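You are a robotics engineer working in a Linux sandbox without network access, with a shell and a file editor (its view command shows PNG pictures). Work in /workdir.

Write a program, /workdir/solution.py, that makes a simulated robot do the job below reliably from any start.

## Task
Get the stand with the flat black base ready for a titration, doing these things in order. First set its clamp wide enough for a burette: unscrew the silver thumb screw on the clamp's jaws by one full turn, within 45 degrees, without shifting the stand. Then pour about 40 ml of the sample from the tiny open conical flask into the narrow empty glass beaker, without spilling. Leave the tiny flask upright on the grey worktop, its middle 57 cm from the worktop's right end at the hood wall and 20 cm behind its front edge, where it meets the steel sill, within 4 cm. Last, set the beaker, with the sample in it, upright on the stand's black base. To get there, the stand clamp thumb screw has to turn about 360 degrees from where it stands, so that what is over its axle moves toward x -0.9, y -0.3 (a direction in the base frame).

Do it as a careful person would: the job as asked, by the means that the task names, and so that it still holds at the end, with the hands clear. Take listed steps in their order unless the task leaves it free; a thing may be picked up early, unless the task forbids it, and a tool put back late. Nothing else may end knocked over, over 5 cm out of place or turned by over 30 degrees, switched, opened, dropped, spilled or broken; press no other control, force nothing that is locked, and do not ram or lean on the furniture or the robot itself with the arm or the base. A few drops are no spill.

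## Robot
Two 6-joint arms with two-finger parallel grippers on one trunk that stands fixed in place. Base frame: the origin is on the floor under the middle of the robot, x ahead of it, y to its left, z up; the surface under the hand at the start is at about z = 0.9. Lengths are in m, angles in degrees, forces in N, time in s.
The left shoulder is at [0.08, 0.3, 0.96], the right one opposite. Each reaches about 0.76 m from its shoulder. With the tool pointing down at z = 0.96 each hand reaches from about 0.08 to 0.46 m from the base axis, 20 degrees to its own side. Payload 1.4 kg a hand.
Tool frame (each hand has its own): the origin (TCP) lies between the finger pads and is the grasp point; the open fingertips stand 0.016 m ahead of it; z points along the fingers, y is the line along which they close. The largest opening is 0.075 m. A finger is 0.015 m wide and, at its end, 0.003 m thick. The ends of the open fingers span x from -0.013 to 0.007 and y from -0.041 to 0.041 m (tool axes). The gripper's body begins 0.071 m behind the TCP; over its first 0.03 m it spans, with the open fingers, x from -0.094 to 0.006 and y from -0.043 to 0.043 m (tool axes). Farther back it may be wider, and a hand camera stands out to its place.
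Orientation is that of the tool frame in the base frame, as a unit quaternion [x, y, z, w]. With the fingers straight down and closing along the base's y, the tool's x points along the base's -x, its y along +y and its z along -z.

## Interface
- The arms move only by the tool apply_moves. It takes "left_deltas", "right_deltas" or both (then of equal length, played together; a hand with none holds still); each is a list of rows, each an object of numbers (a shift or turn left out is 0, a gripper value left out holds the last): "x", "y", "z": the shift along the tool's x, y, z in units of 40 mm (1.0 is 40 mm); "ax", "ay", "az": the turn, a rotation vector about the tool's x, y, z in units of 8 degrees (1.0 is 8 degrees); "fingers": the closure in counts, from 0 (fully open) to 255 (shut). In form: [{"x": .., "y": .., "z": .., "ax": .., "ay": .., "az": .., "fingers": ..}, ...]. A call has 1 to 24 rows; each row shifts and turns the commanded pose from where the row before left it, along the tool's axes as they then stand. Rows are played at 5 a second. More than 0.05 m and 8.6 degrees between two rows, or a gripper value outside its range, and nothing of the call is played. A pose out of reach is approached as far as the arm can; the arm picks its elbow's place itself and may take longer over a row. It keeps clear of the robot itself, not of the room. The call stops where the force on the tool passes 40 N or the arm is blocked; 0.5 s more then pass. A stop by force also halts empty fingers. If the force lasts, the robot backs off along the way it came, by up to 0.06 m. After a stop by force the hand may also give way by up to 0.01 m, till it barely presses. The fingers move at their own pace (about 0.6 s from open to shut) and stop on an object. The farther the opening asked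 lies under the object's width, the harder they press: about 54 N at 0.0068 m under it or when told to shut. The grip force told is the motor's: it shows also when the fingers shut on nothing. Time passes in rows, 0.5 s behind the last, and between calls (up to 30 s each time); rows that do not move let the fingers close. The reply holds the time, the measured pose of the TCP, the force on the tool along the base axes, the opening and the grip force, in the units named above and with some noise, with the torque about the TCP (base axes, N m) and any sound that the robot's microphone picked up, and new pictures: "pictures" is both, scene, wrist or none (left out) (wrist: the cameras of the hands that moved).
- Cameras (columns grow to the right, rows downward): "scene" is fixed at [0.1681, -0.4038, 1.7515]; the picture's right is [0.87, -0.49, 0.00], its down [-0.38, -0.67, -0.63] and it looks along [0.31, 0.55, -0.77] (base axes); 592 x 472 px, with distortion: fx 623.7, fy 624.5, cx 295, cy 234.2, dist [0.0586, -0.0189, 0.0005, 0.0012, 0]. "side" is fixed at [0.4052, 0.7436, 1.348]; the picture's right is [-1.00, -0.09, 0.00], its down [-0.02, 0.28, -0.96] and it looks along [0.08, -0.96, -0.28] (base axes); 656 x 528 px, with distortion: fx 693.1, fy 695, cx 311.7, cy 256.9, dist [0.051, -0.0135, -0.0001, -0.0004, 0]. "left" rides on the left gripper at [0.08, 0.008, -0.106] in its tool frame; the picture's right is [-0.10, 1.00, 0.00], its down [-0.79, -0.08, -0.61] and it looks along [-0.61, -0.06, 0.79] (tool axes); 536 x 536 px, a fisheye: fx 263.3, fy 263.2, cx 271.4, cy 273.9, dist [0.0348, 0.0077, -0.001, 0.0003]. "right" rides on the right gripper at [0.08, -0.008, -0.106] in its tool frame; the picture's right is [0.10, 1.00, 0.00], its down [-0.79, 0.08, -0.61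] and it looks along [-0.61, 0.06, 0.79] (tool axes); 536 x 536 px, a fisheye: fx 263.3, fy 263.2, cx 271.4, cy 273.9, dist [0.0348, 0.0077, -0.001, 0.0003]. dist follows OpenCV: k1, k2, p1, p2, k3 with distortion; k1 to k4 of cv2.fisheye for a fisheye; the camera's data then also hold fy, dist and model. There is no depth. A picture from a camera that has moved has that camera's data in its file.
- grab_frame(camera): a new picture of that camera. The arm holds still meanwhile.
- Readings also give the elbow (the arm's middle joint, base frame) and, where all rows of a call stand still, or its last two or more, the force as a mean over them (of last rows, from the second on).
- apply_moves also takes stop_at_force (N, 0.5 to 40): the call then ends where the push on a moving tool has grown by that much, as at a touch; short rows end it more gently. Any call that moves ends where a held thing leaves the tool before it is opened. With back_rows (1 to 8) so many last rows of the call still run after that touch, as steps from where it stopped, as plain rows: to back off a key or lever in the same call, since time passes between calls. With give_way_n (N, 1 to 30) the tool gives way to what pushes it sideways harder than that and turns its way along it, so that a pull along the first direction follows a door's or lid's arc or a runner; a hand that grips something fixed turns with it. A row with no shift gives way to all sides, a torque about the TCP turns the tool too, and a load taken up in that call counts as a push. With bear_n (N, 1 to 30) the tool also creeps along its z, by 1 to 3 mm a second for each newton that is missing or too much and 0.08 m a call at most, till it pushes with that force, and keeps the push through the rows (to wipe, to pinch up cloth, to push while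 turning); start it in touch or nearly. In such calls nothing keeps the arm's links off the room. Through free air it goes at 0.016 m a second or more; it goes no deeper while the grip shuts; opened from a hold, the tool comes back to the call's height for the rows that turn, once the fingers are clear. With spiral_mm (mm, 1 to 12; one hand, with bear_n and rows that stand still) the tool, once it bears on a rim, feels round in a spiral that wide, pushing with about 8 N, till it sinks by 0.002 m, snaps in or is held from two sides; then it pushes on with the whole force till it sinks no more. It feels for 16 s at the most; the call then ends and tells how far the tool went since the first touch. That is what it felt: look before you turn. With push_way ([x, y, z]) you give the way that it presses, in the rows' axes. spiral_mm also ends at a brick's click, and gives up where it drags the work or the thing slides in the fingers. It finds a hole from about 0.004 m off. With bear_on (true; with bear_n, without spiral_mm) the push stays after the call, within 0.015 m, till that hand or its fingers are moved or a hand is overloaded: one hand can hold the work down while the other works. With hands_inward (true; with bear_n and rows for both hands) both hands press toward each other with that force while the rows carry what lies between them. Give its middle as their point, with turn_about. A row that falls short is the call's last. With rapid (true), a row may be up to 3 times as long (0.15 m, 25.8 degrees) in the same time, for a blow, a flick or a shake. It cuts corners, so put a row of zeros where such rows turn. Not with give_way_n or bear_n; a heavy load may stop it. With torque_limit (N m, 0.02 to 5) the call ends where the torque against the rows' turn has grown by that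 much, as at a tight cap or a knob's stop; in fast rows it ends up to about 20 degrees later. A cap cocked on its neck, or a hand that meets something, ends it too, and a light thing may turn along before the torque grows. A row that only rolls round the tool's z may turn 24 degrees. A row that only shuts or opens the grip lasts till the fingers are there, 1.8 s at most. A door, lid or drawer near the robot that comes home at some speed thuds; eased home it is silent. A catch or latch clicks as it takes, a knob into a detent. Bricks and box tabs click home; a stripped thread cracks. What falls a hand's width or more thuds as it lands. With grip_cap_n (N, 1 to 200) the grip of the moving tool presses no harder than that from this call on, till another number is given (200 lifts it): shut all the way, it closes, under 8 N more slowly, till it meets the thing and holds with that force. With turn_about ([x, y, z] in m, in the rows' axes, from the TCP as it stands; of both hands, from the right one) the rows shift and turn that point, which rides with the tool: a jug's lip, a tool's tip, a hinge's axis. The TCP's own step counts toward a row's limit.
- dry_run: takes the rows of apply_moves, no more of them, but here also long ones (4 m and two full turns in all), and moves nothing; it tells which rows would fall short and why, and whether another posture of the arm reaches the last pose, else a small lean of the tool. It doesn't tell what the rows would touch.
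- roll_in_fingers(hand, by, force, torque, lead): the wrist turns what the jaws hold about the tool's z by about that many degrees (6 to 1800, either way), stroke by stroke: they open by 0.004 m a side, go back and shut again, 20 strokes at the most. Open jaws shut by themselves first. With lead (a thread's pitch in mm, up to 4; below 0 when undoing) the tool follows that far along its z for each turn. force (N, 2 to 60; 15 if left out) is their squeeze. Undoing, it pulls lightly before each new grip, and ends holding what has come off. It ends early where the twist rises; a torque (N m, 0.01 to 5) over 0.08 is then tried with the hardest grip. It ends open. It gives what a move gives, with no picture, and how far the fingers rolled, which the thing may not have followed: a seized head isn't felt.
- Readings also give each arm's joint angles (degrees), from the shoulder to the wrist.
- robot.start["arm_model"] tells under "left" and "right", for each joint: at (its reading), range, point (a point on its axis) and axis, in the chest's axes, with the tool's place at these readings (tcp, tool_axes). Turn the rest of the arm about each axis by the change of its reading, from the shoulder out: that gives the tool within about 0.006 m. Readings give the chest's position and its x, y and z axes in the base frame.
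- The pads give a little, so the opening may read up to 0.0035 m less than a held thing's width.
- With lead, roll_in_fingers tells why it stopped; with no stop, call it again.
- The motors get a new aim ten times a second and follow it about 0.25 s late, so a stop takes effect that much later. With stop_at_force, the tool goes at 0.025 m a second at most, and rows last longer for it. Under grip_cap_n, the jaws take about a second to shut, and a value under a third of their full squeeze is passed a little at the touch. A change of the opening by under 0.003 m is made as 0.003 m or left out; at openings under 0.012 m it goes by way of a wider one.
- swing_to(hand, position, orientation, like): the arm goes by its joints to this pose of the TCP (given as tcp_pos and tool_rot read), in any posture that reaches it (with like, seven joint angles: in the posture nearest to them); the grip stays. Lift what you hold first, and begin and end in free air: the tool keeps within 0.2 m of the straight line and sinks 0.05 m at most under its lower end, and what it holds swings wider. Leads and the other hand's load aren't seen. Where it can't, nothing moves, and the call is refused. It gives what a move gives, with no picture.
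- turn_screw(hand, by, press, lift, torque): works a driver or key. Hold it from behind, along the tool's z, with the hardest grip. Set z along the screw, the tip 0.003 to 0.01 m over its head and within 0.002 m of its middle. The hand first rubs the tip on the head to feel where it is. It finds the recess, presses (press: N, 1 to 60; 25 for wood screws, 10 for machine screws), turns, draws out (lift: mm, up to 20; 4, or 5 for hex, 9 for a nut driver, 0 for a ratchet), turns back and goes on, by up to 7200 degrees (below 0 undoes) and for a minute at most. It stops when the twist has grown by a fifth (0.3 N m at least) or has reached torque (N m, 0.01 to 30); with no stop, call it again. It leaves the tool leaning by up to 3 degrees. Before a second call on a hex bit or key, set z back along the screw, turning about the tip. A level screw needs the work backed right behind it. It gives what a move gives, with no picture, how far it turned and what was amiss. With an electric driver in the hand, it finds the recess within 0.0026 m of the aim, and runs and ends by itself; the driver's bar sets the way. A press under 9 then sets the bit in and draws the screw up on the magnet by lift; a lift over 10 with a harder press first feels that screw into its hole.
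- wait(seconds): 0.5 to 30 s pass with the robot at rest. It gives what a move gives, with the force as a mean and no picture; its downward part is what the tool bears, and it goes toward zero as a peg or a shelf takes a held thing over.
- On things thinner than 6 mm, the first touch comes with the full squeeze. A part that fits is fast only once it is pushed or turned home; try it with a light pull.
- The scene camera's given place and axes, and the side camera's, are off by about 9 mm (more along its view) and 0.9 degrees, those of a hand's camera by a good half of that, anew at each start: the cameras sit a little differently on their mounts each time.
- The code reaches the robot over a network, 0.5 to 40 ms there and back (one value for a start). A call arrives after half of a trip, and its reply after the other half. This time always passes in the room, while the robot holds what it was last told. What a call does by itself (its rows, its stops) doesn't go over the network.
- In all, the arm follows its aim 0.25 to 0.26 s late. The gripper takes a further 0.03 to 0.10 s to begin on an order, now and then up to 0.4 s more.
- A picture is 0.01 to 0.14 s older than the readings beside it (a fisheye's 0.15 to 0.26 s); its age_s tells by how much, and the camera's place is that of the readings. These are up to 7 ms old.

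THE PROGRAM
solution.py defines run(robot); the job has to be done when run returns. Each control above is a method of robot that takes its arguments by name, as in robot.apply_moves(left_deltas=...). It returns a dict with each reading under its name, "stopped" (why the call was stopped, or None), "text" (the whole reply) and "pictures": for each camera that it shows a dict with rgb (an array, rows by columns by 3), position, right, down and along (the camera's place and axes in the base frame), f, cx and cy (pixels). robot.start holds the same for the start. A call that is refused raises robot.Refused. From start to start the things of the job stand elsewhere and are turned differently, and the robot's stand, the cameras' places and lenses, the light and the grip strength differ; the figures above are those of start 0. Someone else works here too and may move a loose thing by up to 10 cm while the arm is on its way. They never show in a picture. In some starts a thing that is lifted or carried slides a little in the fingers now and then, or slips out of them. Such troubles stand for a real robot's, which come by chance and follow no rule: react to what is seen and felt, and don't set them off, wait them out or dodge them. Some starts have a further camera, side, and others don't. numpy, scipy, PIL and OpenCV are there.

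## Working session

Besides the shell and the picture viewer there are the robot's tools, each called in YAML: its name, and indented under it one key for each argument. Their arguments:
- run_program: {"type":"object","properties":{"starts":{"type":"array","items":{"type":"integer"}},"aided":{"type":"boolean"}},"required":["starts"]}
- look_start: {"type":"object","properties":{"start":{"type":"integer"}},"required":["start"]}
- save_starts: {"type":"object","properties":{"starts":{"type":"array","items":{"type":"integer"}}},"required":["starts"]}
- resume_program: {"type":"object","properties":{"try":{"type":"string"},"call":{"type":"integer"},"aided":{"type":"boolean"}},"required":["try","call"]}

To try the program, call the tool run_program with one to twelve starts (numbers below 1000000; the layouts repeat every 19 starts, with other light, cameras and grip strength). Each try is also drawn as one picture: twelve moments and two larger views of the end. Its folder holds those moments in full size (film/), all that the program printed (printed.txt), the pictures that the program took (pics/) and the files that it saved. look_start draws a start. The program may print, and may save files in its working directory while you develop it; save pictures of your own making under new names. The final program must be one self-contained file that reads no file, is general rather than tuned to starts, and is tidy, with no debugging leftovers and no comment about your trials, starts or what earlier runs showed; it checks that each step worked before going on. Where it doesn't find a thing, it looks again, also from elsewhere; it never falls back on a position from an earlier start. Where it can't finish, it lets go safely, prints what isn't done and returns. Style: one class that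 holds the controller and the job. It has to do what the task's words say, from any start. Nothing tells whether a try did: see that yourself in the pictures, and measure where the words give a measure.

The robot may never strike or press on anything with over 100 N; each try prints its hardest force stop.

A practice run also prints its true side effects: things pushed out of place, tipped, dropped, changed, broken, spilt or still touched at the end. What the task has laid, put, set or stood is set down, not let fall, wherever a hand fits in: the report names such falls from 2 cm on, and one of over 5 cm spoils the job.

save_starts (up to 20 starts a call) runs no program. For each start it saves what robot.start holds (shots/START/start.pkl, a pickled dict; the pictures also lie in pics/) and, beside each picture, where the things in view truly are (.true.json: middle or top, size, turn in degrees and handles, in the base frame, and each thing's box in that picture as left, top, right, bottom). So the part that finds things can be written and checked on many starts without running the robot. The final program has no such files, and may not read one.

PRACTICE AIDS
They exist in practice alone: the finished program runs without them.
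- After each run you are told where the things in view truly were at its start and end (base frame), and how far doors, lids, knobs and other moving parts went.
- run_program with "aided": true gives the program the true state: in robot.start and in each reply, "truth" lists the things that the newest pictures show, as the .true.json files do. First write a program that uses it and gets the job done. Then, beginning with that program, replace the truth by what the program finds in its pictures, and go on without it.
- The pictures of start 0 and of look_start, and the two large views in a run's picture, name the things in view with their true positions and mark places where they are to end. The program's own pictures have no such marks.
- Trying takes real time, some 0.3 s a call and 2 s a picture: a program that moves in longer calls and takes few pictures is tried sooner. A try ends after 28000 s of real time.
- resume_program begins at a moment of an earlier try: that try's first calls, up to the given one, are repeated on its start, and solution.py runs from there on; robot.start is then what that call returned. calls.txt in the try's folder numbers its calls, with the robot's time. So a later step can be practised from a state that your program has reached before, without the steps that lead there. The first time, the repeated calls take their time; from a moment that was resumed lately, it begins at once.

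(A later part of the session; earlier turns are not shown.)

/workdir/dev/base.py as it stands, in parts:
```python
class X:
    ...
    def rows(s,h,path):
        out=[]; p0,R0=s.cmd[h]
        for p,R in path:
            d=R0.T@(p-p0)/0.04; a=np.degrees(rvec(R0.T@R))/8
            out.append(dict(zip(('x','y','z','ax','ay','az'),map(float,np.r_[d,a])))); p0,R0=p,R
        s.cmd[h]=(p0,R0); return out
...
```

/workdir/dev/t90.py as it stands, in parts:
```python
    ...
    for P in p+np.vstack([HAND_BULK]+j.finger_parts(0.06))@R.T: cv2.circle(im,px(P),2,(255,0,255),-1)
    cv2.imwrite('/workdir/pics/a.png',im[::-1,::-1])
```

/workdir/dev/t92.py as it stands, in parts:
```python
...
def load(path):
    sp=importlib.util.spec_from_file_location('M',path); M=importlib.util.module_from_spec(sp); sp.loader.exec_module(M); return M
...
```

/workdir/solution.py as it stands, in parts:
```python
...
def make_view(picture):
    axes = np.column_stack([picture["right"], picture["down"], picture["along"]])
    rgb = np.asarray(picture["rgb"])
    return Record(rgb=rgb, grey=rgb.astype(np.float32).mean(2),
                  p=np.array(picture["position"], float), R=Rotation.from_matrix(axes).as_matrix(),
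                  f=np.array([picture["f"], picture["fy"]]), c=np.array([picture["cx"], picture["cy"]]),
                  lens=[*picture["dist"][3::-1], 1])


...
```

```bash
cd /workdir; cmp solution.py dev/final.py && echo same; python3 - <<'E'
import ast,re,collections
s=open('solution.py').read(); t=ast.parse(s)
uses=collections.Counter([n.id for n in ast.walk(t) if isinstance(n,ast.Name) and isinstance(n.ctx,ast.Load)]+[n.attr for n in ast.walk(t) if isinstance(n,ast.Attribute) and isinstance(n.ctx,ast.Load)])
defs={n.name for n in ast.walk(t) if isinstance(n,(ast.FunctionDef,ast.ClassDef))}|{n.id for n in ast.walk(t) if isinstance(n,ast.Name) and isinstance(n.ctx,ast.Store)}|{n.attr for n in ast.walk(t) if isinstance(n,ast.Attribute) and isinstance(n.ctx,ast.Store)}
print('unused:',sorted(d for d in defs if not uses[d]))
print('files/truth:',re.findall(r'open\(|pickle|truth|imwrite|np\.load|np\.save',s)); print('prints:',s.count('print('),'lines:',s.count('\n'),'longest:',max(map(len,s.split('\n'))))
E
grep -n -i -E "#.*(start [0-9]|trial|run [0-9]|tried|layout|debug)" solution.py; sed -n '/def set_aside/,/# ---- Pouring/p' solution.py
```

```text
same
unused: ['_', '__init__', 'run']
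files/truth: []
prints: 3 lines: 1343 longest: 120
    def set_aside(self, glass, room_at):
        """Takes the glass to a near, free place where room_at tells of more room. Tells whether there was one."""
        foot, other = self.feet[glass.name], self.feet[(FLASK if glass is BEAKER else BEAKER).name]
        places = self.on_ground(foot + grid(span(0.15, 0.005), span(0.15, 0.005), [0]))
        room = np.min([room_at(places), self.surroundings.query(places)[0] - 0.04,
                       np.linalg.norm(places - other, axis=1) - 0.08, places[:, 0] - self.corner[0] - 0.035], 0)
        costs = np.linalg.norm(places - foot, axis=1) + places[:, 0] / 2  # the hand gets best at the front
        best = (np.minimum(room, 0.012) - costs / 20).argmax()
        if room[best] < room_at(foot) + 0.008:
            return False
        self.take(glass)
        self.put(places[best])
        return True

    def make_room(self, flask_goal):
        """Moves the beaker if it is in the flask's way, or first the flask if that bars it. Tells whether it did."""
        beaker = self.feet[BEAKER.name]

        def room_for_flask(places):
            beside = self.surroundings.query(places + POURING_LANE * Y / 2 + 0.06 * Z)[0] - POURING_LANE / 2
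            return np.minimum(beside, np.linalg.norm(places - flask_goal, axis=-1) - 0.08)

        def room_for_hand(places):
            return np.minimum(np.linalg.norm(places - beaker, axis=-1) - 0.14, beaker[0] + 0.03 - places[..., 0])

        try:
            return room_for_flask(beaker) < 0 and self.set_aside(BEAKER, room_for_flask)
        except NoRoom:
            self.withdraw()
            return self.set_aside(FLASK, room_for_hand)

    # ---- Pouring
```

run_program:
  starts: [311,312,313,314,315,316,317]

```text
start 311: the program ran to its end; ended at 602 s after 370 calls; force stops 0; side effects: none; picture: runs/044_start311/film.png
truly, at the start (base frame, m): stand clamp thumb screw middle [0.557, -0.092, 1.11], turned to 0.0 degrees (shut 0.0, open 720.0); tiny conical flask middle [0.491, 0.16, 0.953], turned -14.0 degrees; narrow beaker middle [0.503, 0.057, 0.941], turned 112.0 degrees; hood worktop middle [0.725, 0.905, 0.885], turned -90.0 degrees; retort stand base top [0.517, -0.087, 0.919], turned -90.0 degrees; heat knob middle [0.429, 0.335, 0.966], turned to 0.0 degrees (shut 0.0, open 270.0); pliers middle [0.471, -0.341, 0.907], turned 173.0 degrees; spare hose middle [0.427, -0.26, 0.892]; stir knob middle [0.429, 0.24, 0.966], turned to 90.0 degrees (shut 0.0, open 270.0); pliers handle middle [0.457, -0.368, 0.907], turned to -0.0 degrees (shut 0.0, open 24.0); funnel adaptor middle [0.58, -0.329, 1.059], turned -90.0 degrees; filter flask middle [0.58, -0.321, 0.975], turned -90.0 degrees; funnel clamp middle [0.58, -0.366, 1.09], turned -90.0 degrees; white wipe middle [0.492, -0.436, 0.901], its own corners [[0.436, -0.409, 0.901], [0.439, -0.409, 0.902], [0.548, -0.412, 0.902], [0.545, -0.412, 0.901]],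 55% lying open; filter funnel middle [0.58, -0.322, 1.167], turned -62.0 degrees; hotplate stirrer middle [0.513, 0.288, 1.15], turned -90.0 degrees
truly, at the end (base frame, m): stand clamp thumb screw middle [0.557, -0.092, 1.11], turned to 354.6 degrees (shut 0.0, open 720.0); tiny conical flask middle [0.611, 0.103, 0.953], turned -4.0 degrees; narrow beaker middle [0.505, -0.083, 0.961], turned 113.0 degrees; hood worktop middle [0.725, 0.905, 0.885], turned -90.0 degrees; retort stand base top [0.517, -0.087, 0.919], turned -90.0 degrees; cold water valve middle [0.28, -0.501, 1.135], turned to 180.0 degrees (shut 0.0, open 180.0); air valve middle [0.28, -0.501, 1.209], turned to -0.0 degrees (shut 0.0, open 180.0); heat knob middle [0.429, 0.335, 0.966], turned to 0.0 degrees (shut 0.0, open 270.0); stir knob middle [0.429, 0.24, 0.966], turned to 90.0 degrees (shut 0.0, open 270.0); nitrogen valve middle [0.28, -0.501, 1.279], turned to -0.0 degrees (shut 0.0, open 180.0); pump plug middle [0.291, -0.505, 0.985], turned -117.0 degrees; large flask middle [0.548, 0.29, 1.101], turned -104.0 degrees; thermometer middle [0.548, 0.286, 1.166], turned -135.0 degrees; spare hose middle [0.427, -0.26, 0.892]; hotplate stirrer middle [0.513, 0.288, 1.15], turned -90.0 degrees; pliers middle [0.471, -0.341, 0.907], turned 173.0 degrees
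truly, parts that move: stand clamp thumb screw turns from 0 (shut) to 720 (open) degrees: 0 at the start, 0 to 354.6 on the way, 354.6 at the end; heat knob turns from 0 (shut) to 270 (open) degrees: 0 at the start, 0 to 0 on the way, 0 at the end; stir knob turns from 0 (shut) to 270 (open) degrees: 90 at the start, 90 to 90 on the way, 90 at the end; pliers handle turns from 0 (shut) to 24 (open) degrees: -0 at the start, -0 to -0 on the way, -0 at the end; hotplate power switch turns from -11 (shut) to 11 (open) degrees: 11 at the start, 11 to 11 on the way, 11 at the end; cold water valve turns from 0 (shut) to 180 (open) degrees: 180 at the start, 180 to 180 on the way, 180 at the end; air valve turns from 0 (shut) to 180 (open) degrees: -0 at the start, -0 to -0 on the way, -0 at the end; stand clamp jaw turns from 0 (shut) to 55 (open) degrees: 0.1 at the start, 0.1 to 0.1 on the way, 0.1 at the end
Done; the beaker shows about 37 ml.

start 312: the program ran to its end; ended at 678 s after 417 calls; force stops 0; side effects: none; picture: runs/044_start312/film.png
truly, at the start (base frame, m): stand clamp thumb screw middle [0.557, -0.192, 1.11], turned to 0.0 degrees (shut 0.0, open 720.0); tiny conical flask middle [0.516, 0.061, 0.953], turned -80.0 degrees; narrow beaker middle [0.447, -0.043, 0.941], turned -61.0 degrees; hood worktop middle [0.725, 0.805, 0.885], turned -90.0 degrees; retort stand base top [0.517, -0.187, 0.919], turned -90.0 degrees; heat knob middle [0.429, 0.235, 0.966], turned to 0.0 degrees (shut 0.0, open 270.0); pump plug middle [0.291, -0.605, 0.985], turned -117.0 degrees; cold water valve middle [0.28, -0.601, 1.135], turned to 180.0 degrees (shut 0.0, open 180.0); stir knob middle [0.429, 0.14, 0.966], turned to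 90.0 degrees (shut 0.0, open 270.0); air valve middle [0.28, -0.601, 1.209], turned to -0.0 degrees (shut 0.0, open 180.0); pliers handle middle [0.457, -0.468, 0.907], turned to -0.0 degrees (shut 0.0, open 24.0); hotplate stirrer middle [0.513, 0.188, 1.15], turned -90.0 degrees; spare hose middle [0.427, -0.36, 0.892]; pliers middle [0.471, -0.441, 0.907], turned 173.0 degrees; large flask middle [0.548, 0.19, 1.101], turned -104.0 degrees; nitrogen valve middle [0.28, -0.601, 1.279], turned to -0.0 degrees (shut 0.0, open 180.0)
truly, at the end (base frame, m): stand clamp thumb screw middle [0.557, -0.192, 1.11], turned to 353.3 degrees (shut 0.0, open 720.0); tiny conical flask middle [0.613, 0.008, 0.953], turned -90.0 degrees; narrow beaker middle [0.505, -0.181, 0.961], turned -63.0 degrees; hood worktop middle [0.725, 0.805, 0.885], turned -90.0 degrees; retort stand base top [0.517, -0.187, 0.919], turned -90.0 degrees; heat knob middle [0.429, 0.235, 0.966], turned to 0.0 degrees (shut 0.0, open 270.0); stir knob middle [0.429, 0.14, 0.966], turned to 90.0 degrees (shut 0.0, open 270.0); cold water valve middle [0.28, -0.601, 1.135], turned to 180.0 degrees (shut 0.0, open 180.0); air valve middle [0.28, -0.601, 1.209], turned to -0.0 degrees (shut 0.0, open 180.0); spare hose middle [0.427, -0.36, 0.892]; stand clamp jaw middle [0.527, -0.174, 1.109], turned to 0.1 degrees (shut 0.0, open 55.0); large flask middle [0.548, 0.19, 1.101], turned -104.0 degrees; thermometer middle [0.548, 0.186, 1.166], turned -135.0 degrees; nitrogen valve middle [0.28, -0.601, 1.279], turned to -0.0 degrees (shut 0.0, open 180.0); pump plug middle [0.291, -0.605, 0.985], turned -117.0 degrees; hotplate stirrer middle [0.513, 0.188, 1.15], turned -90.0 degrees
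truly, parts that move: stand clamp thumb screw turns from 0 (shut) to 720 (open) degrees: 0 at the start, 0 to 353.3 on the way, 353.3 at the end; heat knob turns from 0 (shut) to 270 (open) degrees: 0 at the start, 0 to 0 on the way, 0 at the end; cold water valve turns from 0 (shut) to 180 (open) degrees: 180 at the start, 180 to 180 on the way, 180 at the end; stir knob turns from 0 (shut) to 270 (open) degrees: 90 at the start, 90 to 90 on the way, 90 at the end; air valve turns from 0 (shut) to 180 (open) degrees: -0 at the start, -0 to -0 on the way, -0 at the end; pliers handle turns from 0 (shut) to 24 (open) degrees: -0 at the start, -0 to -0 on the way, -0 at the end; nitrogen valve turns from 0 (shut) to 180 (open) degrees: -0 at the start, -0 to -0 on the way, -0 at the end; hotplate power switch turns from -11 (shut) to 11 (open) degrees: 11 at the start, 11 to 11 on the way, 11 at the end
Done; the beaker shows about 37 ml.

start 313: the program ran to its end; ended at 748 s after 452 calls; force stops 0; side effects: none; picture: runs/044_start313/film.png
truly, at the start (base frame, m): stand clamp thumb screw middle [0.607, -0.042, 1.11], turned to 0.0 degrees (shut 0.0, open 720.0); tiny conical flask middle [0.502, 0.201, 0.953], turned -175.0 degrees; narrow beaker middle [0.482, 0.107, 0.941], turned -28.0 degrees; hood worktop middle [0.775, 0.955, 0.885], turned -90.0 degrees; retort stand base top [0.567, -0.037, 0.919], turned -90.0 degrees; pump plug middle [0.341, -0.455, 0.985], turned -117.0 degrees; stir knob middle [0.479, 0.29, 0.966], turned to 90.0 degrees (shut 0.0, open 270.0); spare hose middle [0.477, -0.21, 0.892]; pliers handle middle [0.507, -0.318, 0.907], turned to -0.0 degrees (shut 0.0, open 24.0); heat knob middle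 [0.479, 0.385, 0.966], turned to 0.0 degrees (shut 0.0, open 270.0); pliers middle [0.521, -0.291, 0.907], turned 173.0 degrees; white wipe middle [0.542, -0.386, 0.901], its own corners [[0.486, -0.359, 0.901], [0.489, -0.359, 0.902], [0.598, -0.362, 0.902], [0.595, -0.362, 0.901]], 55% lying open; hotplate stirrer middle [0.563, 0.338, 1.15], turned -90.0 degrees; cold water valve middle [0.33, -0.451, 1.135], turned to 180.0 degrees (shut 0.0, open 180.0); vacuum hose middle [0.366, -0.531, 0.706]; filter flask middle [0.63, -0.271, 0.975], turned -90.0 degrees
truly, at the end (base frame, m): stand clamp thumb screw middle [0.607, -0.042, 1.11], turned to 366.8 degrees (shut 0.0, open 720.0); tiny conical flask middle [0.658, 0.147, 0.953], turned -166.0 degrees; narrow beaker middle [0.554, -0.034, 0.961], turned -35.0 degrees; hood worktop middle [0.775, 0.955, 0.885], turned -90.0 degrees; retort stand base top [0.567, -0.037, 0.919], turned -90.0 degrees; cold water valve middle [0.33, -0.451, 1.135], turned to 180.0 degrees (shut 0.0, open 180.0); air valve middle [0.33, -0.451, 1.209], turned to -0.0 degrees (shut 0.0, open 180.0); pump plug middle [0.341, -0.455, 0.985], turned -117.0 degrees; nitrogen valve middle [0.33, -0.451, 1.279], turned to -0.0 degrees (shut 0.0, open 180.0); stir knob middle [0.479, 0.29, 0.966], turned to 90.0 degrees (shut 0.0, open 270.0); heat knob middle [0.479, 0.385, 0.966], turned to 0.0 degrees (shut 0.0, open 270.0); spare hose middle [0.477, -0.21, 0.892]; pliers handle middle [0.507, -0.318, 0.907], turned to -0.0 degrees (shut 0.0, open 24.0); pliers middle [0.521, -0.291, 0.907], turned 173.0 degrees; second hood grey valve middle [0.346, -0.635, 1.108], turned to 0.0 degrees (shut 0.0, open 180.0); large flask middle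 [0.598, 0.34, 1.101], turned -104.0 degrees
truly, parts that move: stand clamp thumb screw turns from 0 (shut) to 720 (open) degrees: 0 at the start, 0 to 366.8 on the way, 366.8 at the end; stir knob turns from 0 (shut) to 270 (open) degrees: 90 at the start, 90 to 90 on the way, 90 at the end; pliers handle turns from 0 (shut) to 24 (open) degrees: -0 at the start, -0 to -0 on the way, -0 at the end; heat knob turns from 0 (shut) to 270 (open) degrees: 0 at the start, 0 to 0 on the way, 0 at the end; cold water valve turns from 0 (shut) to 180 (open) degrees: 180 at the start, 180 to 180 on the way, 180 at the end; air valve turns from 0 (shut) to 180 (open) degrees: -0 at the start, -0 to -0 on the way, -0 at the end; nitrogen valve turns from 0 (shut) to 180 (open) degrees: -0 at the start, -0 to -0 on the way, -0 at the end; stand clamp jaw turns from 0 (shut) to 55 (open) degrees: 0.1 at the start, 0.1 to 0.1 on the way, 0.1 at the end
Beginning the step anew, since the beaker has slid in the fingers.
Done; the beaker shows about 37 ml.

start 314: the program ran to its end; ended at 645 s after 393 calls; force stops 0; side effects: none; picture: runs/044_start314/film.png
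truly, at the start (base frame, m): stand clamp thumb screw middle [0.607, -0.142, 1.11], turned to 0.0 degrees (shut 0.0, open 720.0); tiny conical flask middle [0.542, 0.096, 0.953], turned 89.0 degrees; narrow beaker middle [0.48, 0.0, 0.941], turned -90.0 degrees; hood worktop middle [0.775, 0.855, 0.885], turned -90.0 degrees; retort stand base top [0.567, -0.137, 0.919], turned -90.0 degrees; spare hose middle [0.477, -0.319, 0.891]; heat knob middle [0.479, 0.285, 0.966], turned to 0.0 degrees (shut 0.0, open 270.0); stir knob middle [0.479, 0.19, 0.966], turned to 90.0 degrees (shut 0.0, open 270.0); pliers middle [0.521, -0.391, 0.907], turned 173.0 degrees; pliers handle middle [0.507, -0.418, 0.907], turned to -0.0 degrees (shut 0.0, open 24.0); hotplate stirrer middle [0.563, 0.238, 1.15], turned -90.0 degrees; hotplate power switch middle [0.549, 0.158, 0.929], turned to 11.0 degrees (shut -11.0, open 11.0); white wipe middle [0.542, -0.486, 0.901], its own corners [[0.486, -0.459, 0.901], [0.489, -0.459, 0.902], [0.598, -0.462, 0.902], [0.595, -0.462, 0.901]], 55% lying open; filter flask middle [0.63, -0.371, 0.975], turned -90.0 degrees; retort stand middle [0.579, -0.115, 1.21], turned -90.0 degrees; large flask middle [0.598, 0.24, 1.101], turned -104.0 degrees
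truly, at the end (base frame, m): stand clamp thumb screw middle [0.607, -0.142, 1.11], turned to 353.5 degrees (shut 0.0, open 720.0); tiny conical flask middle [0.653, 0.057, 0.953], turned 97.0 degrees; narrow beaker middle [0.55, -0.129, 0.961], turned -90.0 degrees; hood worktop middle [0.775, 0.855, 0.885], turned -90.0 degrees; retort stand base top [0.567, -0.137, 0.919], turned -90.0 degrees; cold water valve middle [0.33, -0.551, 1.135], turned to 180.0 degrees (shut 0.0, open 180.0); air valve middle [0.33, -0.551, 1.209], turned to -0.0 degrees (shut 0.0, open 180.0); heat knob middle [0.479, 0.285, 0.966], turned to 0.0 degrees (shut 0.0, open 270.0); stir knob middle [0.479, 0.19, 0.966], turned to 90.0 degrees (shut 0.0, open 270.0); nitrogen valve middle [0.33, -0.551, 1.279], turned to -0.0 degrees (shut 0.0, open 180.0); pump plug middle [0.341, -0.555, 0.985], turned -117.0 degrees; spare hose middle [0.477, -0.319, 0.891]; pliers middle [0.521, -0.391, 0.907], turned 173.0 degrees; pliers handle middle [0.507, -0.418, 0.907], turned to -0.0 degrees (shut 0.0, open 24.0); large flask middle [0.598, 0.24, 1.101], turned -104.0 degrees; thermometer middle [0.598, 0.236, 1.166], turned -135.0 degrees
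truly, parts that move: stand clamp thumb screw turns from 0 (shut) to 720 (open) degrees: 0 at the start, 0 to 353.5 on the way, 353.5 at the end; heat knob turns from 0 (shut) to 270 (open) degrees: 0 at the start, 0 to 0 on the way, 0 at the end; stir knob turns from 0 (shut) to 270 (open) degrees: 90 at the start, 90 to 90 on the way, 90 at the end; pliers handle turns from 0 (shut) to 24 (open) degrees: -0 at the start, -0 to -0 on the way, -0 at the end; hotplate power switch turns from -11 (shut) to 11 (open) degrees: 11 at the start, 11 to 11 on the way, 11 at the end; cold water valve turns from 0 (shut) to 180 (open) degrees: 180 at the start, 180 to 180 on the way, 180 at the end; air valve turns from 0 (shut) to 180 (open) degrees: -0 at the start, -0 to -0 on the way, -0 at the end; nitrogen valve turns from 0 (shut) to 180 (open) degrees: -0 at the start, -0 to -0 on the way, -0 at the end
Done; the beaker shows about 40 ml.

start 315: the program ran to its end; ended at 620 s after 381 calls; force stops 0; side effects: none; picture: runs/044_start315/film.png
truly, at the start (base frame, m): stand clamp thumb screw middle [0.607, -0.092, 1.11], turned to 0.0 degrees (shut 0.0, open 720.0); tiny conical flask middle [0.534, 0.147, 0.953], turned 148.0 degrees; narrow beaker middle [0.48, 0.05, 0.941], turned -90.0 degrees; hood worktop middle [0.775, 0.905, 0.885], turned -90.0 degrees; retort stand base top [0.567, -0.087, 0.919], turned -90.0 degrees; spare hose middle [0.477, -0.26, 0.892]; heat knob middle [0.479, 0.335, 0.966], turned to 0.0 degrees (shut 0.0, open 270.0); pliers middle [0.521, -0.341, 0.907], turned 173.0 degrees; pliers handle middle [0.507, -0.368, 0.907], turned to -0.0 degrees (shut 0.0, open 24.0); pump plug middle [0.341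, -0.505, 0.985], turned -117.0 degrees; hotplate power switch middle [0.549, 0.208, 0.929], turned to 11.0 degrees (shut -11.0, open 11.0); white wipe middle [0.542, -0.436, 0.901], its own corners [[0.486, -0.409, 0.901], [0.489, -0.409, 0.902], [0.598, -0.412, 0.902], [0.595, -0.412, 0.901]], 55% lying open; hotplate stirrer middle [0.563, 0.288, 1.15], turned -90.0 degrees; cold water valve middle [0.33, -0.501, 1.135], turned to 180.0 degrees (shut 0.0, open 180.0); filter flask middle [0.63, -0.321, 0.975], turned -90.0 degrees; vacuum hose middle [0.366, -0.581, 0.706]
truly, at the end (base frame, m): stand clamp thumb screw middle [0.606, -0.092, 1.11], turned to 354.7 degrees (shut 0.0, open 720.0); tiny conical flask middle [0.644, 0.106, 0.953], turned 143.0 degrees; narrow beaker middle [0.564, -0.088, 0.961], turned -92.0 degrees; hood worktop middle [0.775, 0.905, 0.885], turned -90.0 degrees; retort stand base top [0.567, -0.088, 0.919], turned -90.0 degrees; cold water valve middle [0.33, -0.501, 1.135], turned to 180.0 degrees (shut 0.0, open 180.0); air valve middle [0.33, -0.501, 1.209], turned to -0.0 degrees (shut 0.0, open 180.0); pump plug middle [0.341, -0.505, 0.985], turned -117.0 degrees; nitrogen valve middle [0.33, -0.501, 1.279], turned to -0.0 degrees (shut 0.0, open 180.0); heat knob middle [0.479, 0.335, 0.966], turned to 0.0 degrees (shut 0.0, open 270.0); stir knob middle [0.479, 0.24, 0.966], turned to 90.0 degrees (shut 0.0, open 270.0); spare hose middle [0.477, -0.26, 0.892]; pliers middle [0.521, -0.341, 0.907], turned 173.0 degrees; pliers handle middle [0.507, -0.368, 0.907], turned to -0.0 degrees (shut 0.0, open 24.0); large flask middle [0.598, 0.29, 1.101], turned -104.0 degrees; thermometer middle [0.598, 0.286, 1.166], turned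 -135.0 degrees
truly, parts that move: stand clamp thumb screw turns from 0 (shut) to 720 (open) degrees: 0 at the start, 0 to 354.7 on the way, 354.7 at the end; heat knob turns from 0 (shut) to 270 (open) degrees: 0 at the start, 0 to 0 on the way, 0 at the end; pliers handle turns from 0 (shut) to 24 (open) degrees: -0 at the start, -0 to -0 on the way, -0 at the end; hotplate power switch turns from -11 (shut) to 11 (open) degrees: 11 at the start, 11 to 11 on the way, 11 at the end; cold water valve turns from 0 (shut) to 180 (open) degrees: 180 at the start, 180 to 180 on the way, 180 at the end; air valve turns from 0 (shut) to 180 (open) degrees: -0 at the start, -0 to -0 on the way, -0 at the end; nitrogen valve turns from 0 (shut) to 180 (open) degrees: -0 at the start, -0 to -0 on the way, -0 at the end; stir knob turns from 0 (shut) to 270 (open) degrees: 90 at the start, 90 to 90 on the way, 90 at the end
Done; the beaker shows about 43 ml.

start 316: the program ran to its end; ended at 676 s after 402 calls; force stops 0; side effects: none; picture: runs/044_start316/film.png
truly, at the start (base frame, m): stand clamp thumb screw middle [0.557, -0.192, 1.11], turned to 0.0 degrees (shut 0.0, open 720.0); tiny conical flask middle [0.481, 0.047, 0.953], turned -179.0 degrees; narrow beaker middle [0.462, -0.045, 0.941], turned 104.0 degrees; hood worktop middle [0.725, 0.805, 0.885], turned -90.0 degrees; retort stand base top [0.517, -0.187, 0.919], turned -90.0 degrees; heat knob middle [0.429, 0.235, 0.966], turned to 0.0 degrees (shut 0.0, open 270.0); pump plug middle [0.291, -0.605, 0.985], turned -117.0 degrees; cold water valve middle [0.28, -0.601, 1.135], turned to 180.0 degrees (shut 0.0, open 180.0); stir knob middle [0.429, 0.14, 0.966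], turned to 90.0 degrees (shut 0.0, open 270.0); air valve middle [0.28, -0.601, 1.209], turned to -0.0 degrees (shut 0.0, open 180.0); pliers handle middle [0.457, -0.468, 0.907], turned to -0.0 degrees (shut 0.0, open 24.0); hotplate stirrer middle [0.513, 0.188, 1.15], turned -90.0 degrees; spare hose middle [0.427, -0.36, 0.892]; pliers middle [0.471, -0.441, 0.907], turned 173.0 degrees; large flask middle [0.548, 0.19, 1.101], turned -104.0 degrees; nitrogen valve middle [0.28, -0.601, 1.279], turned to -0.0 degrees (shut 0.0, open 180.0)
truly, at the end (base frame, m): stand clamp thumb screw middle [0.557, -0.192, 1.11], turned to 356.9 degrees (shut 0.0, open 720.0); tiny conical flask middle [0.604, -0.003, 0.953], turned -166.0 degrees; narrow beaker middle [0.504, -0.186, 0.961], turned 104.0 degrees; hood worktop middle [0.725, 0.805, 0.885], turned -90.0 degrees; retort stand base top [0.517, -0.187, 0.919], turned -90.0 degrees; heat knob middle [0.429, 0.235, 0.966], turned to 0.0 degrees (shut 0.0, open 270.0); stir knob middle [0.429, 0.14, 0.966], turned to 90.0 degrees (shut 0.0, open 270.0); cold water valve middle [0.28, -0.601, 1.135], turned to 180.0 degrees (shut 0.0, open 180.0); spare hose middle [0.427, -0.36, 0.892]; air valve middle [0.28, -0.601, 1.209], turned to -0.0 degrees (shut 0.0, open 180.0); stand clamp jaw middle [0.527, -0.174, 1.109], turned to 0.1 degrees (shut 0.0, open 55.0); large flask middle [0.548, 0.19, 1.101], turned -104.0 degrees; thermometer middle [0.548, 0.186, 1.166], turned -135.0 degrees; hotplate stirrer middle [0.513, 0.188, 1.15], turned -90.0 degrees; nitrogen valve middle [0.28, -0.601, 1.279], turned to -0.0 degrees (shut 0.0, open 180.0); pump plug middle [0.291, -0.605, 0.985], turned -117.0 degrees
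truly, parts that move: stand clamp thumb screw turns from 0 (shut) to 720 (open) degrees: 0 at the start, 0 to 356.9 on the way, 356.9 at the end; heat knob turns from 0 (shut) to 270 (open) degrees: 0 at the start, 0 to 0 on the way, 0 at the end; cold water valve turns from 0 (shut) to 180 (open) degrees: 180 at the start, 180 to 180 on the way, 180 at the end; stir knob turns from 0 (shut) to 270 (open) degrees: 90 at the start, 90 to 90 on the way, 90 at the end; air valve turns from 0 (shut) to 180 (open) degrees: -0 at the start, -0 to -0 on the way, -0 at the end; pliers handle turns from 0 (shut) to 24 (open) degrees: -0 at the start, -0 to -0 on the way, -0 at the end; nitrogen valve turns from 0 (shut) to 180 (open) degrees: -0 at the start, -0 to -0 on the way, -0 at the end; stand clamp jaw turns from 0 (shut) to 55 (open) degrees: 0.1 at the start, 0.1 to 0.1 on the way, 0.1 at the end
Done; the beaker shows about 35 ml.

start 317: the program ran to its end; ended at 669 s after 408 calls; force stops 0; side effects: none; picture: runs/044_start317/film.png
truly, at the start (base frame, m): stand clamp thumb screw middle [0.557, -0.142, 1.11], turned to 0.0 degrees (shut 0.0, open 720.0); tiny conical flask middle [0.448, 0.108, 0.953], turned 98.0 degrees; narrow beaker middle [0.482, 0.012, 0.941], turned -170.0 degrees; hood worktop middle [0.725, 0.855, 0.885], turned -90.0 degrees; retort stand base top [0.517, -0.137, 0.919], turned -90.0 degrees; funnel adaptor middle [0.58, -0.379, 1.059], turned -90.0 degrees; filter flask middle [0.58, -0.371, 0.975], turned -90.0 degrees; heat knob middle [0.429, 0.285, 0.966], turned to 0.0 degrees (shut 0.0, open 270.0); pliers middle [0.471, -0.391, 0.907], turned 173.0 degrees; spare hose middle [0.427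, -0.31, 0.892]; funnel clamp middle [0.58, -0.416, 1.09], turned -90.0 degrees; filter funnel middle [0.58, -0.372, 1.167], turned -62.0 degrees; pliers handle middle [0.457, -0.418, 0.907], turned to -0.0 degrees (shut 0.0, open 24.0); stir knob middle [0.429, 0.19, 0.966], turned to 90.0 degrees (shut 0.0, open 270.0); stand clamp jaw middle [0.527, -0.124, 1.109], turned to 0.2 degrees (shut 0.0, open 55.0); spout cap middle [0.615, -0.464, 1.032], turned -172.0 degrees
truly, at the end (base frame, m): stand clamp thumb screw middle [0.557, -0.142, 1.11], turned to 357.7 degrees (shut 0.0, open 720.0); tiny conical flask middle [0.612, 0.054, 0.953], turned 108.0 degrees; narrow beaker middle [0.508, -0.13, 0.961], turned 173.0 degrees; hood worktop middle [0.725, 0.855, 0.885], turned -90.0 degrees; retort stand base top [0.517, -0.137, 0.919], turned -90.0 degrees; heat knob middle [0.429, 0.285, 0.966], turned to 0.0 degrees (shut 0.0, open 270.0); cold water valve middle [0.28, -0.551, 1.135], turned to 180.0 degrees (shut 0.0, open 180.0); stir knob middle [0.429, 0.19, 0.966], turned to 90.0 degrees (shut 0.0, open 270.0); air valve middle [0.28, -0.551, 1.209], turned to -0.0 degrees (shut 0.0, open 180.0); spare hose middle [0.427, -0.31, 0.892]; nitrogen valve middle [0.28, -0.551, 1.279], turned to -0.0 degrees (shut 0.0, open 180.0); pump plug middle [0.291, -0.555, 0.985], turned -117.0 degrees; large flask middle [0.548, 0.24, 1.101], turned -104.0 degrees; thermometer middle [0.548, 0.236, 1.166], turned -135.0 degrees; pliers middle [0.471, -0.391, 0.907], turned 173.0 degrees; hotplate stirrer middle [0.513, 0.238, 1.15], turned -90.0 degrees
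truly, parts that move: stand clamp thumb screw turns from 0 (shut) to 720 (open) degrees: 0 at the start, 0 to 357.7 on the way, 357.7 at the end; heat knob turns from 0 (shut) to 270 (open) degrees: 0 at the start, 0 to 0 on the way, 0 at the end; pliers handle turns from 0 (shut) to 24 (open) degrees: -0 at the start, -0 to -0 on the way, -0 at the end; stir knob turns from 0 (shut) to 270 (open) degrees: 90 at the start, 90 to 90 on the way, 90 at the end; stand clamp jaw turns from 0 (shut) to 55 (open) degrees: 0.2 at the start, 0.1 to 0.2 on the way, 0.1 at the end; cold water valve turns from 0 (shut) to 180 (open) degrees: 180 at the start, 180 to 180 on the way, 180 at the end; hotplate power switch turns from -11 (shut) to 11 (open) degrees: 11 at the start, 11 to 11 on the way, 11 at the end; air valve turns from 0 (shut) to 180 (open) degrees: -0 at the start, -0 to -0 on the way, -0 at the end
Beginning the step anew, since the beaker has slid in the fingers.
Done; the beaker shows about 37 ml.
```

```bash
cd /workdir/dev; export OMP_NUM_THREADS=1; python3 dose3.py 044 2>/dev/null; python3 - <<'E'
import cv2,glob,json,os,numpy as np
top=cv2.imread('/workdir/pics/a.png'); W=top.shape[1]; rows=[top]
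# the pictures with the beaker in the fingers (camera low, late in the run)
for s in (313,317):
    fs=sorted(glob.glob(f'/workdir/runs/044_start{s}/pics/*left.png'))[-16:-3]
    T=[]
    for f in fs:
        p=json.load(open(f[:-4]+'.json'))['position']
        if p[2]<0.975:
            im=cv2.imread(f)[::-1,::-1][120:480,130:390]; im=cv2.resize(im,(200,277)); cv2.putText(im,f'{s} {os.path.basename(f)[:3]} z{p[2]:.3f}',(3,14),0,0.42,(0,255,255),1); T.append(im)
    r=np.hstack(T)[:,:W]; rows.append(np.pad(r,((0,0),(0,W-r.shape[1]),(0,0))))
E_=[cv2.resize(cv2.imread(sorted(glob.glob(d+'/film/*.png'))[-1]),(W//7,int(W//7*0.8)),interpolation=cv2.INTER_AREA) for d in sorted(glob.glob('/workdir/runs/044_*'))]
r=np.hstack(E_); rows.append(np.pad(r,((0,0),(0,W-r.shape[1]),(0,0))))
cv2.imwrite('/workdir/pics/a.png',np.vstack(rows))
E
cmp /workdir/solution.py /workdir/runs/044_start317/solution.py && cmp /workdir/solution.py /workdir/runs/043_start301/solution.py && echo "solution.py is the file that was tried"
```

```text
311 told 37 end [34. 33. 42.] median 34.5
312 told 37 end [39. 38. 41.] median 38.7
313 told 37 end [36. 36. 38.] median 36.5
314 told 40 end [46. 41. 42.] median 41.7
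315 told 43 end [45. 40. 42.] median 41.7
316 told 35 end [36. 36. 39.] median 36.5
317 told 37 end [37. 36. 39.] median 36.7
mean 38.1 sd 2.6 min 34.5 max 41.7
solution.py is the file that was tried
```

View /workdir/pics/a.png

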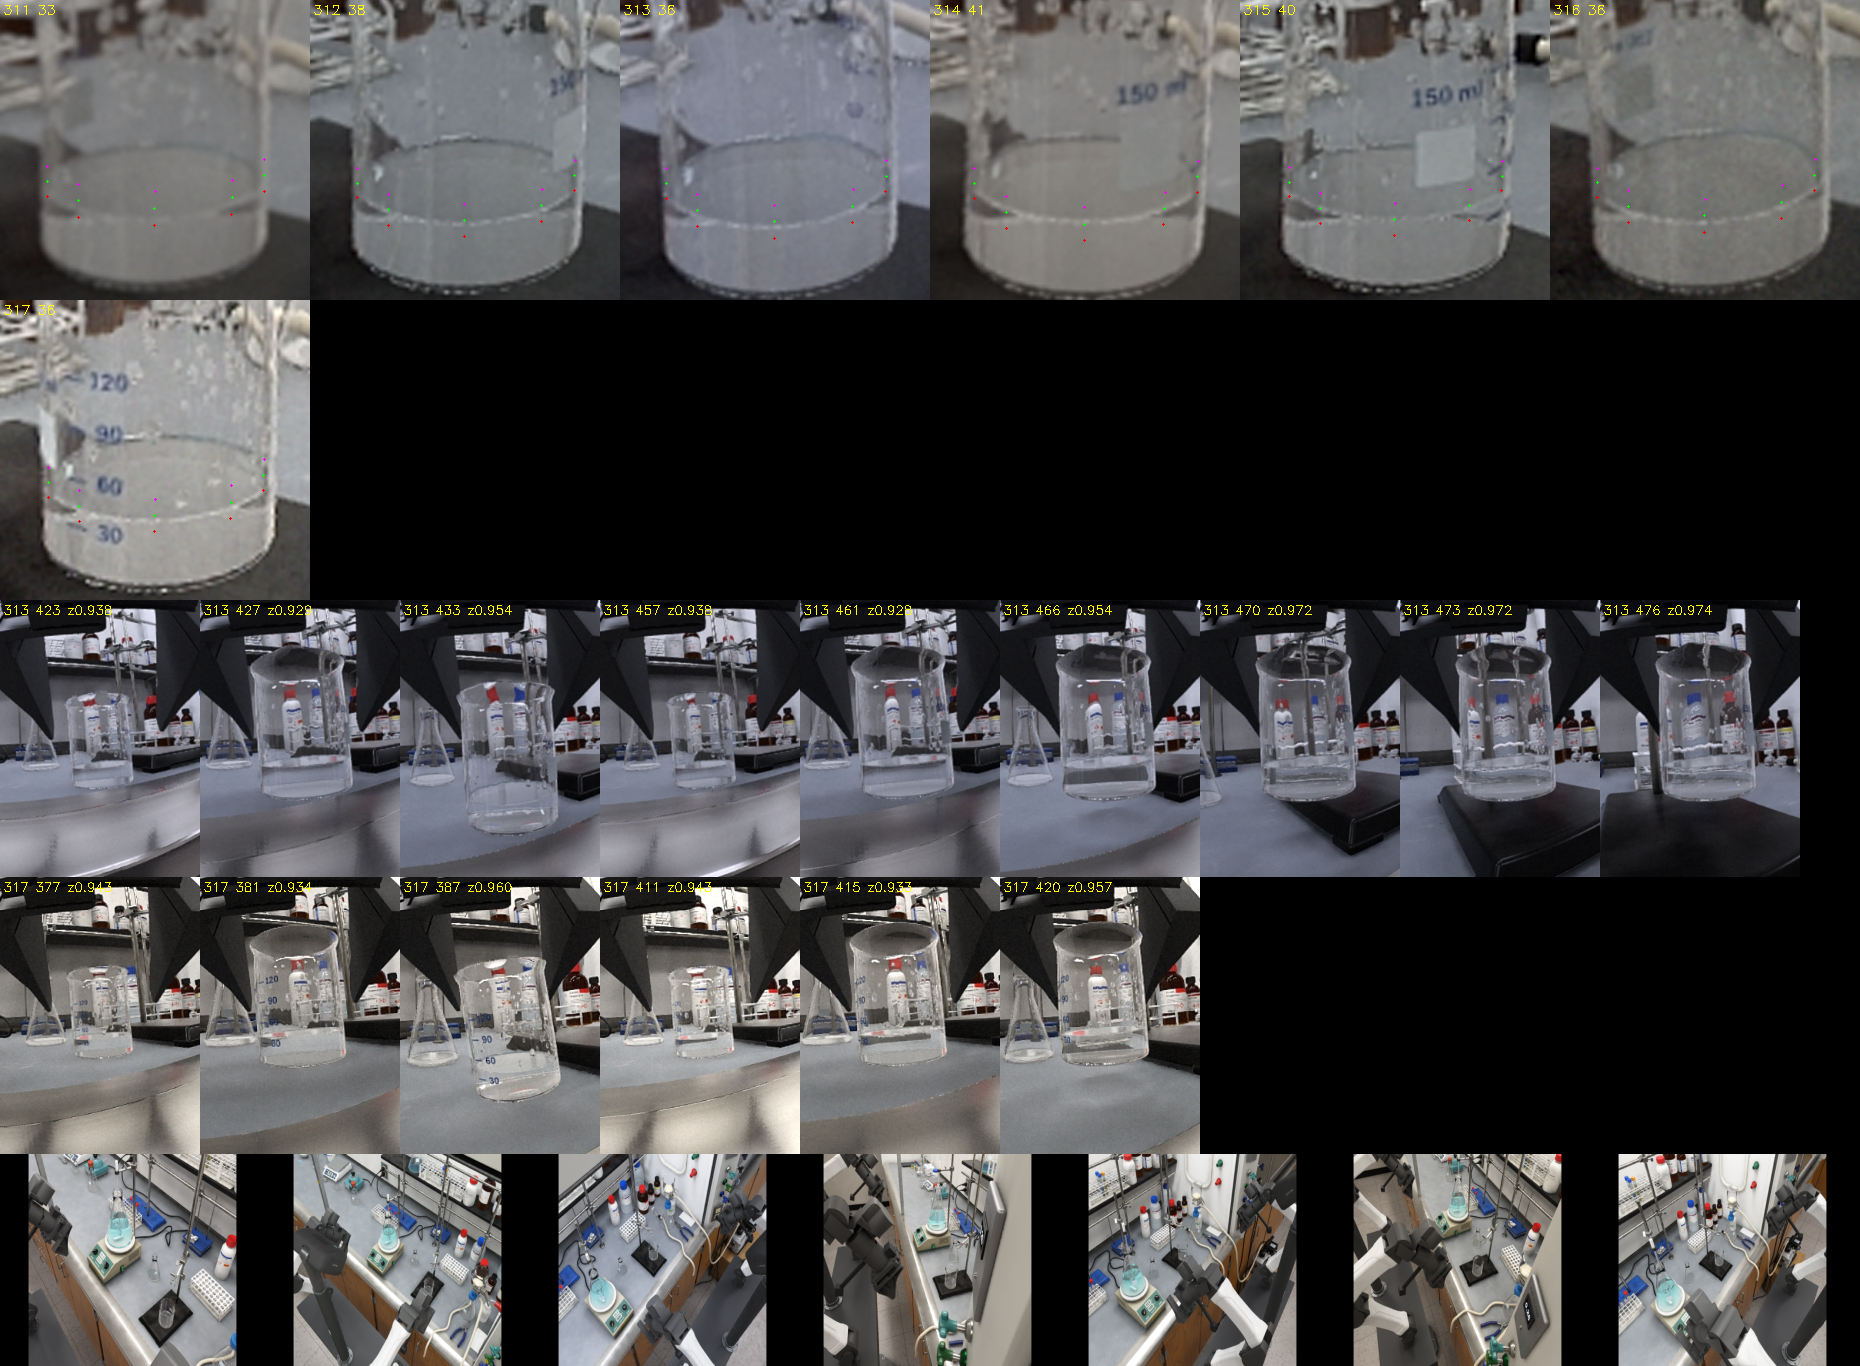

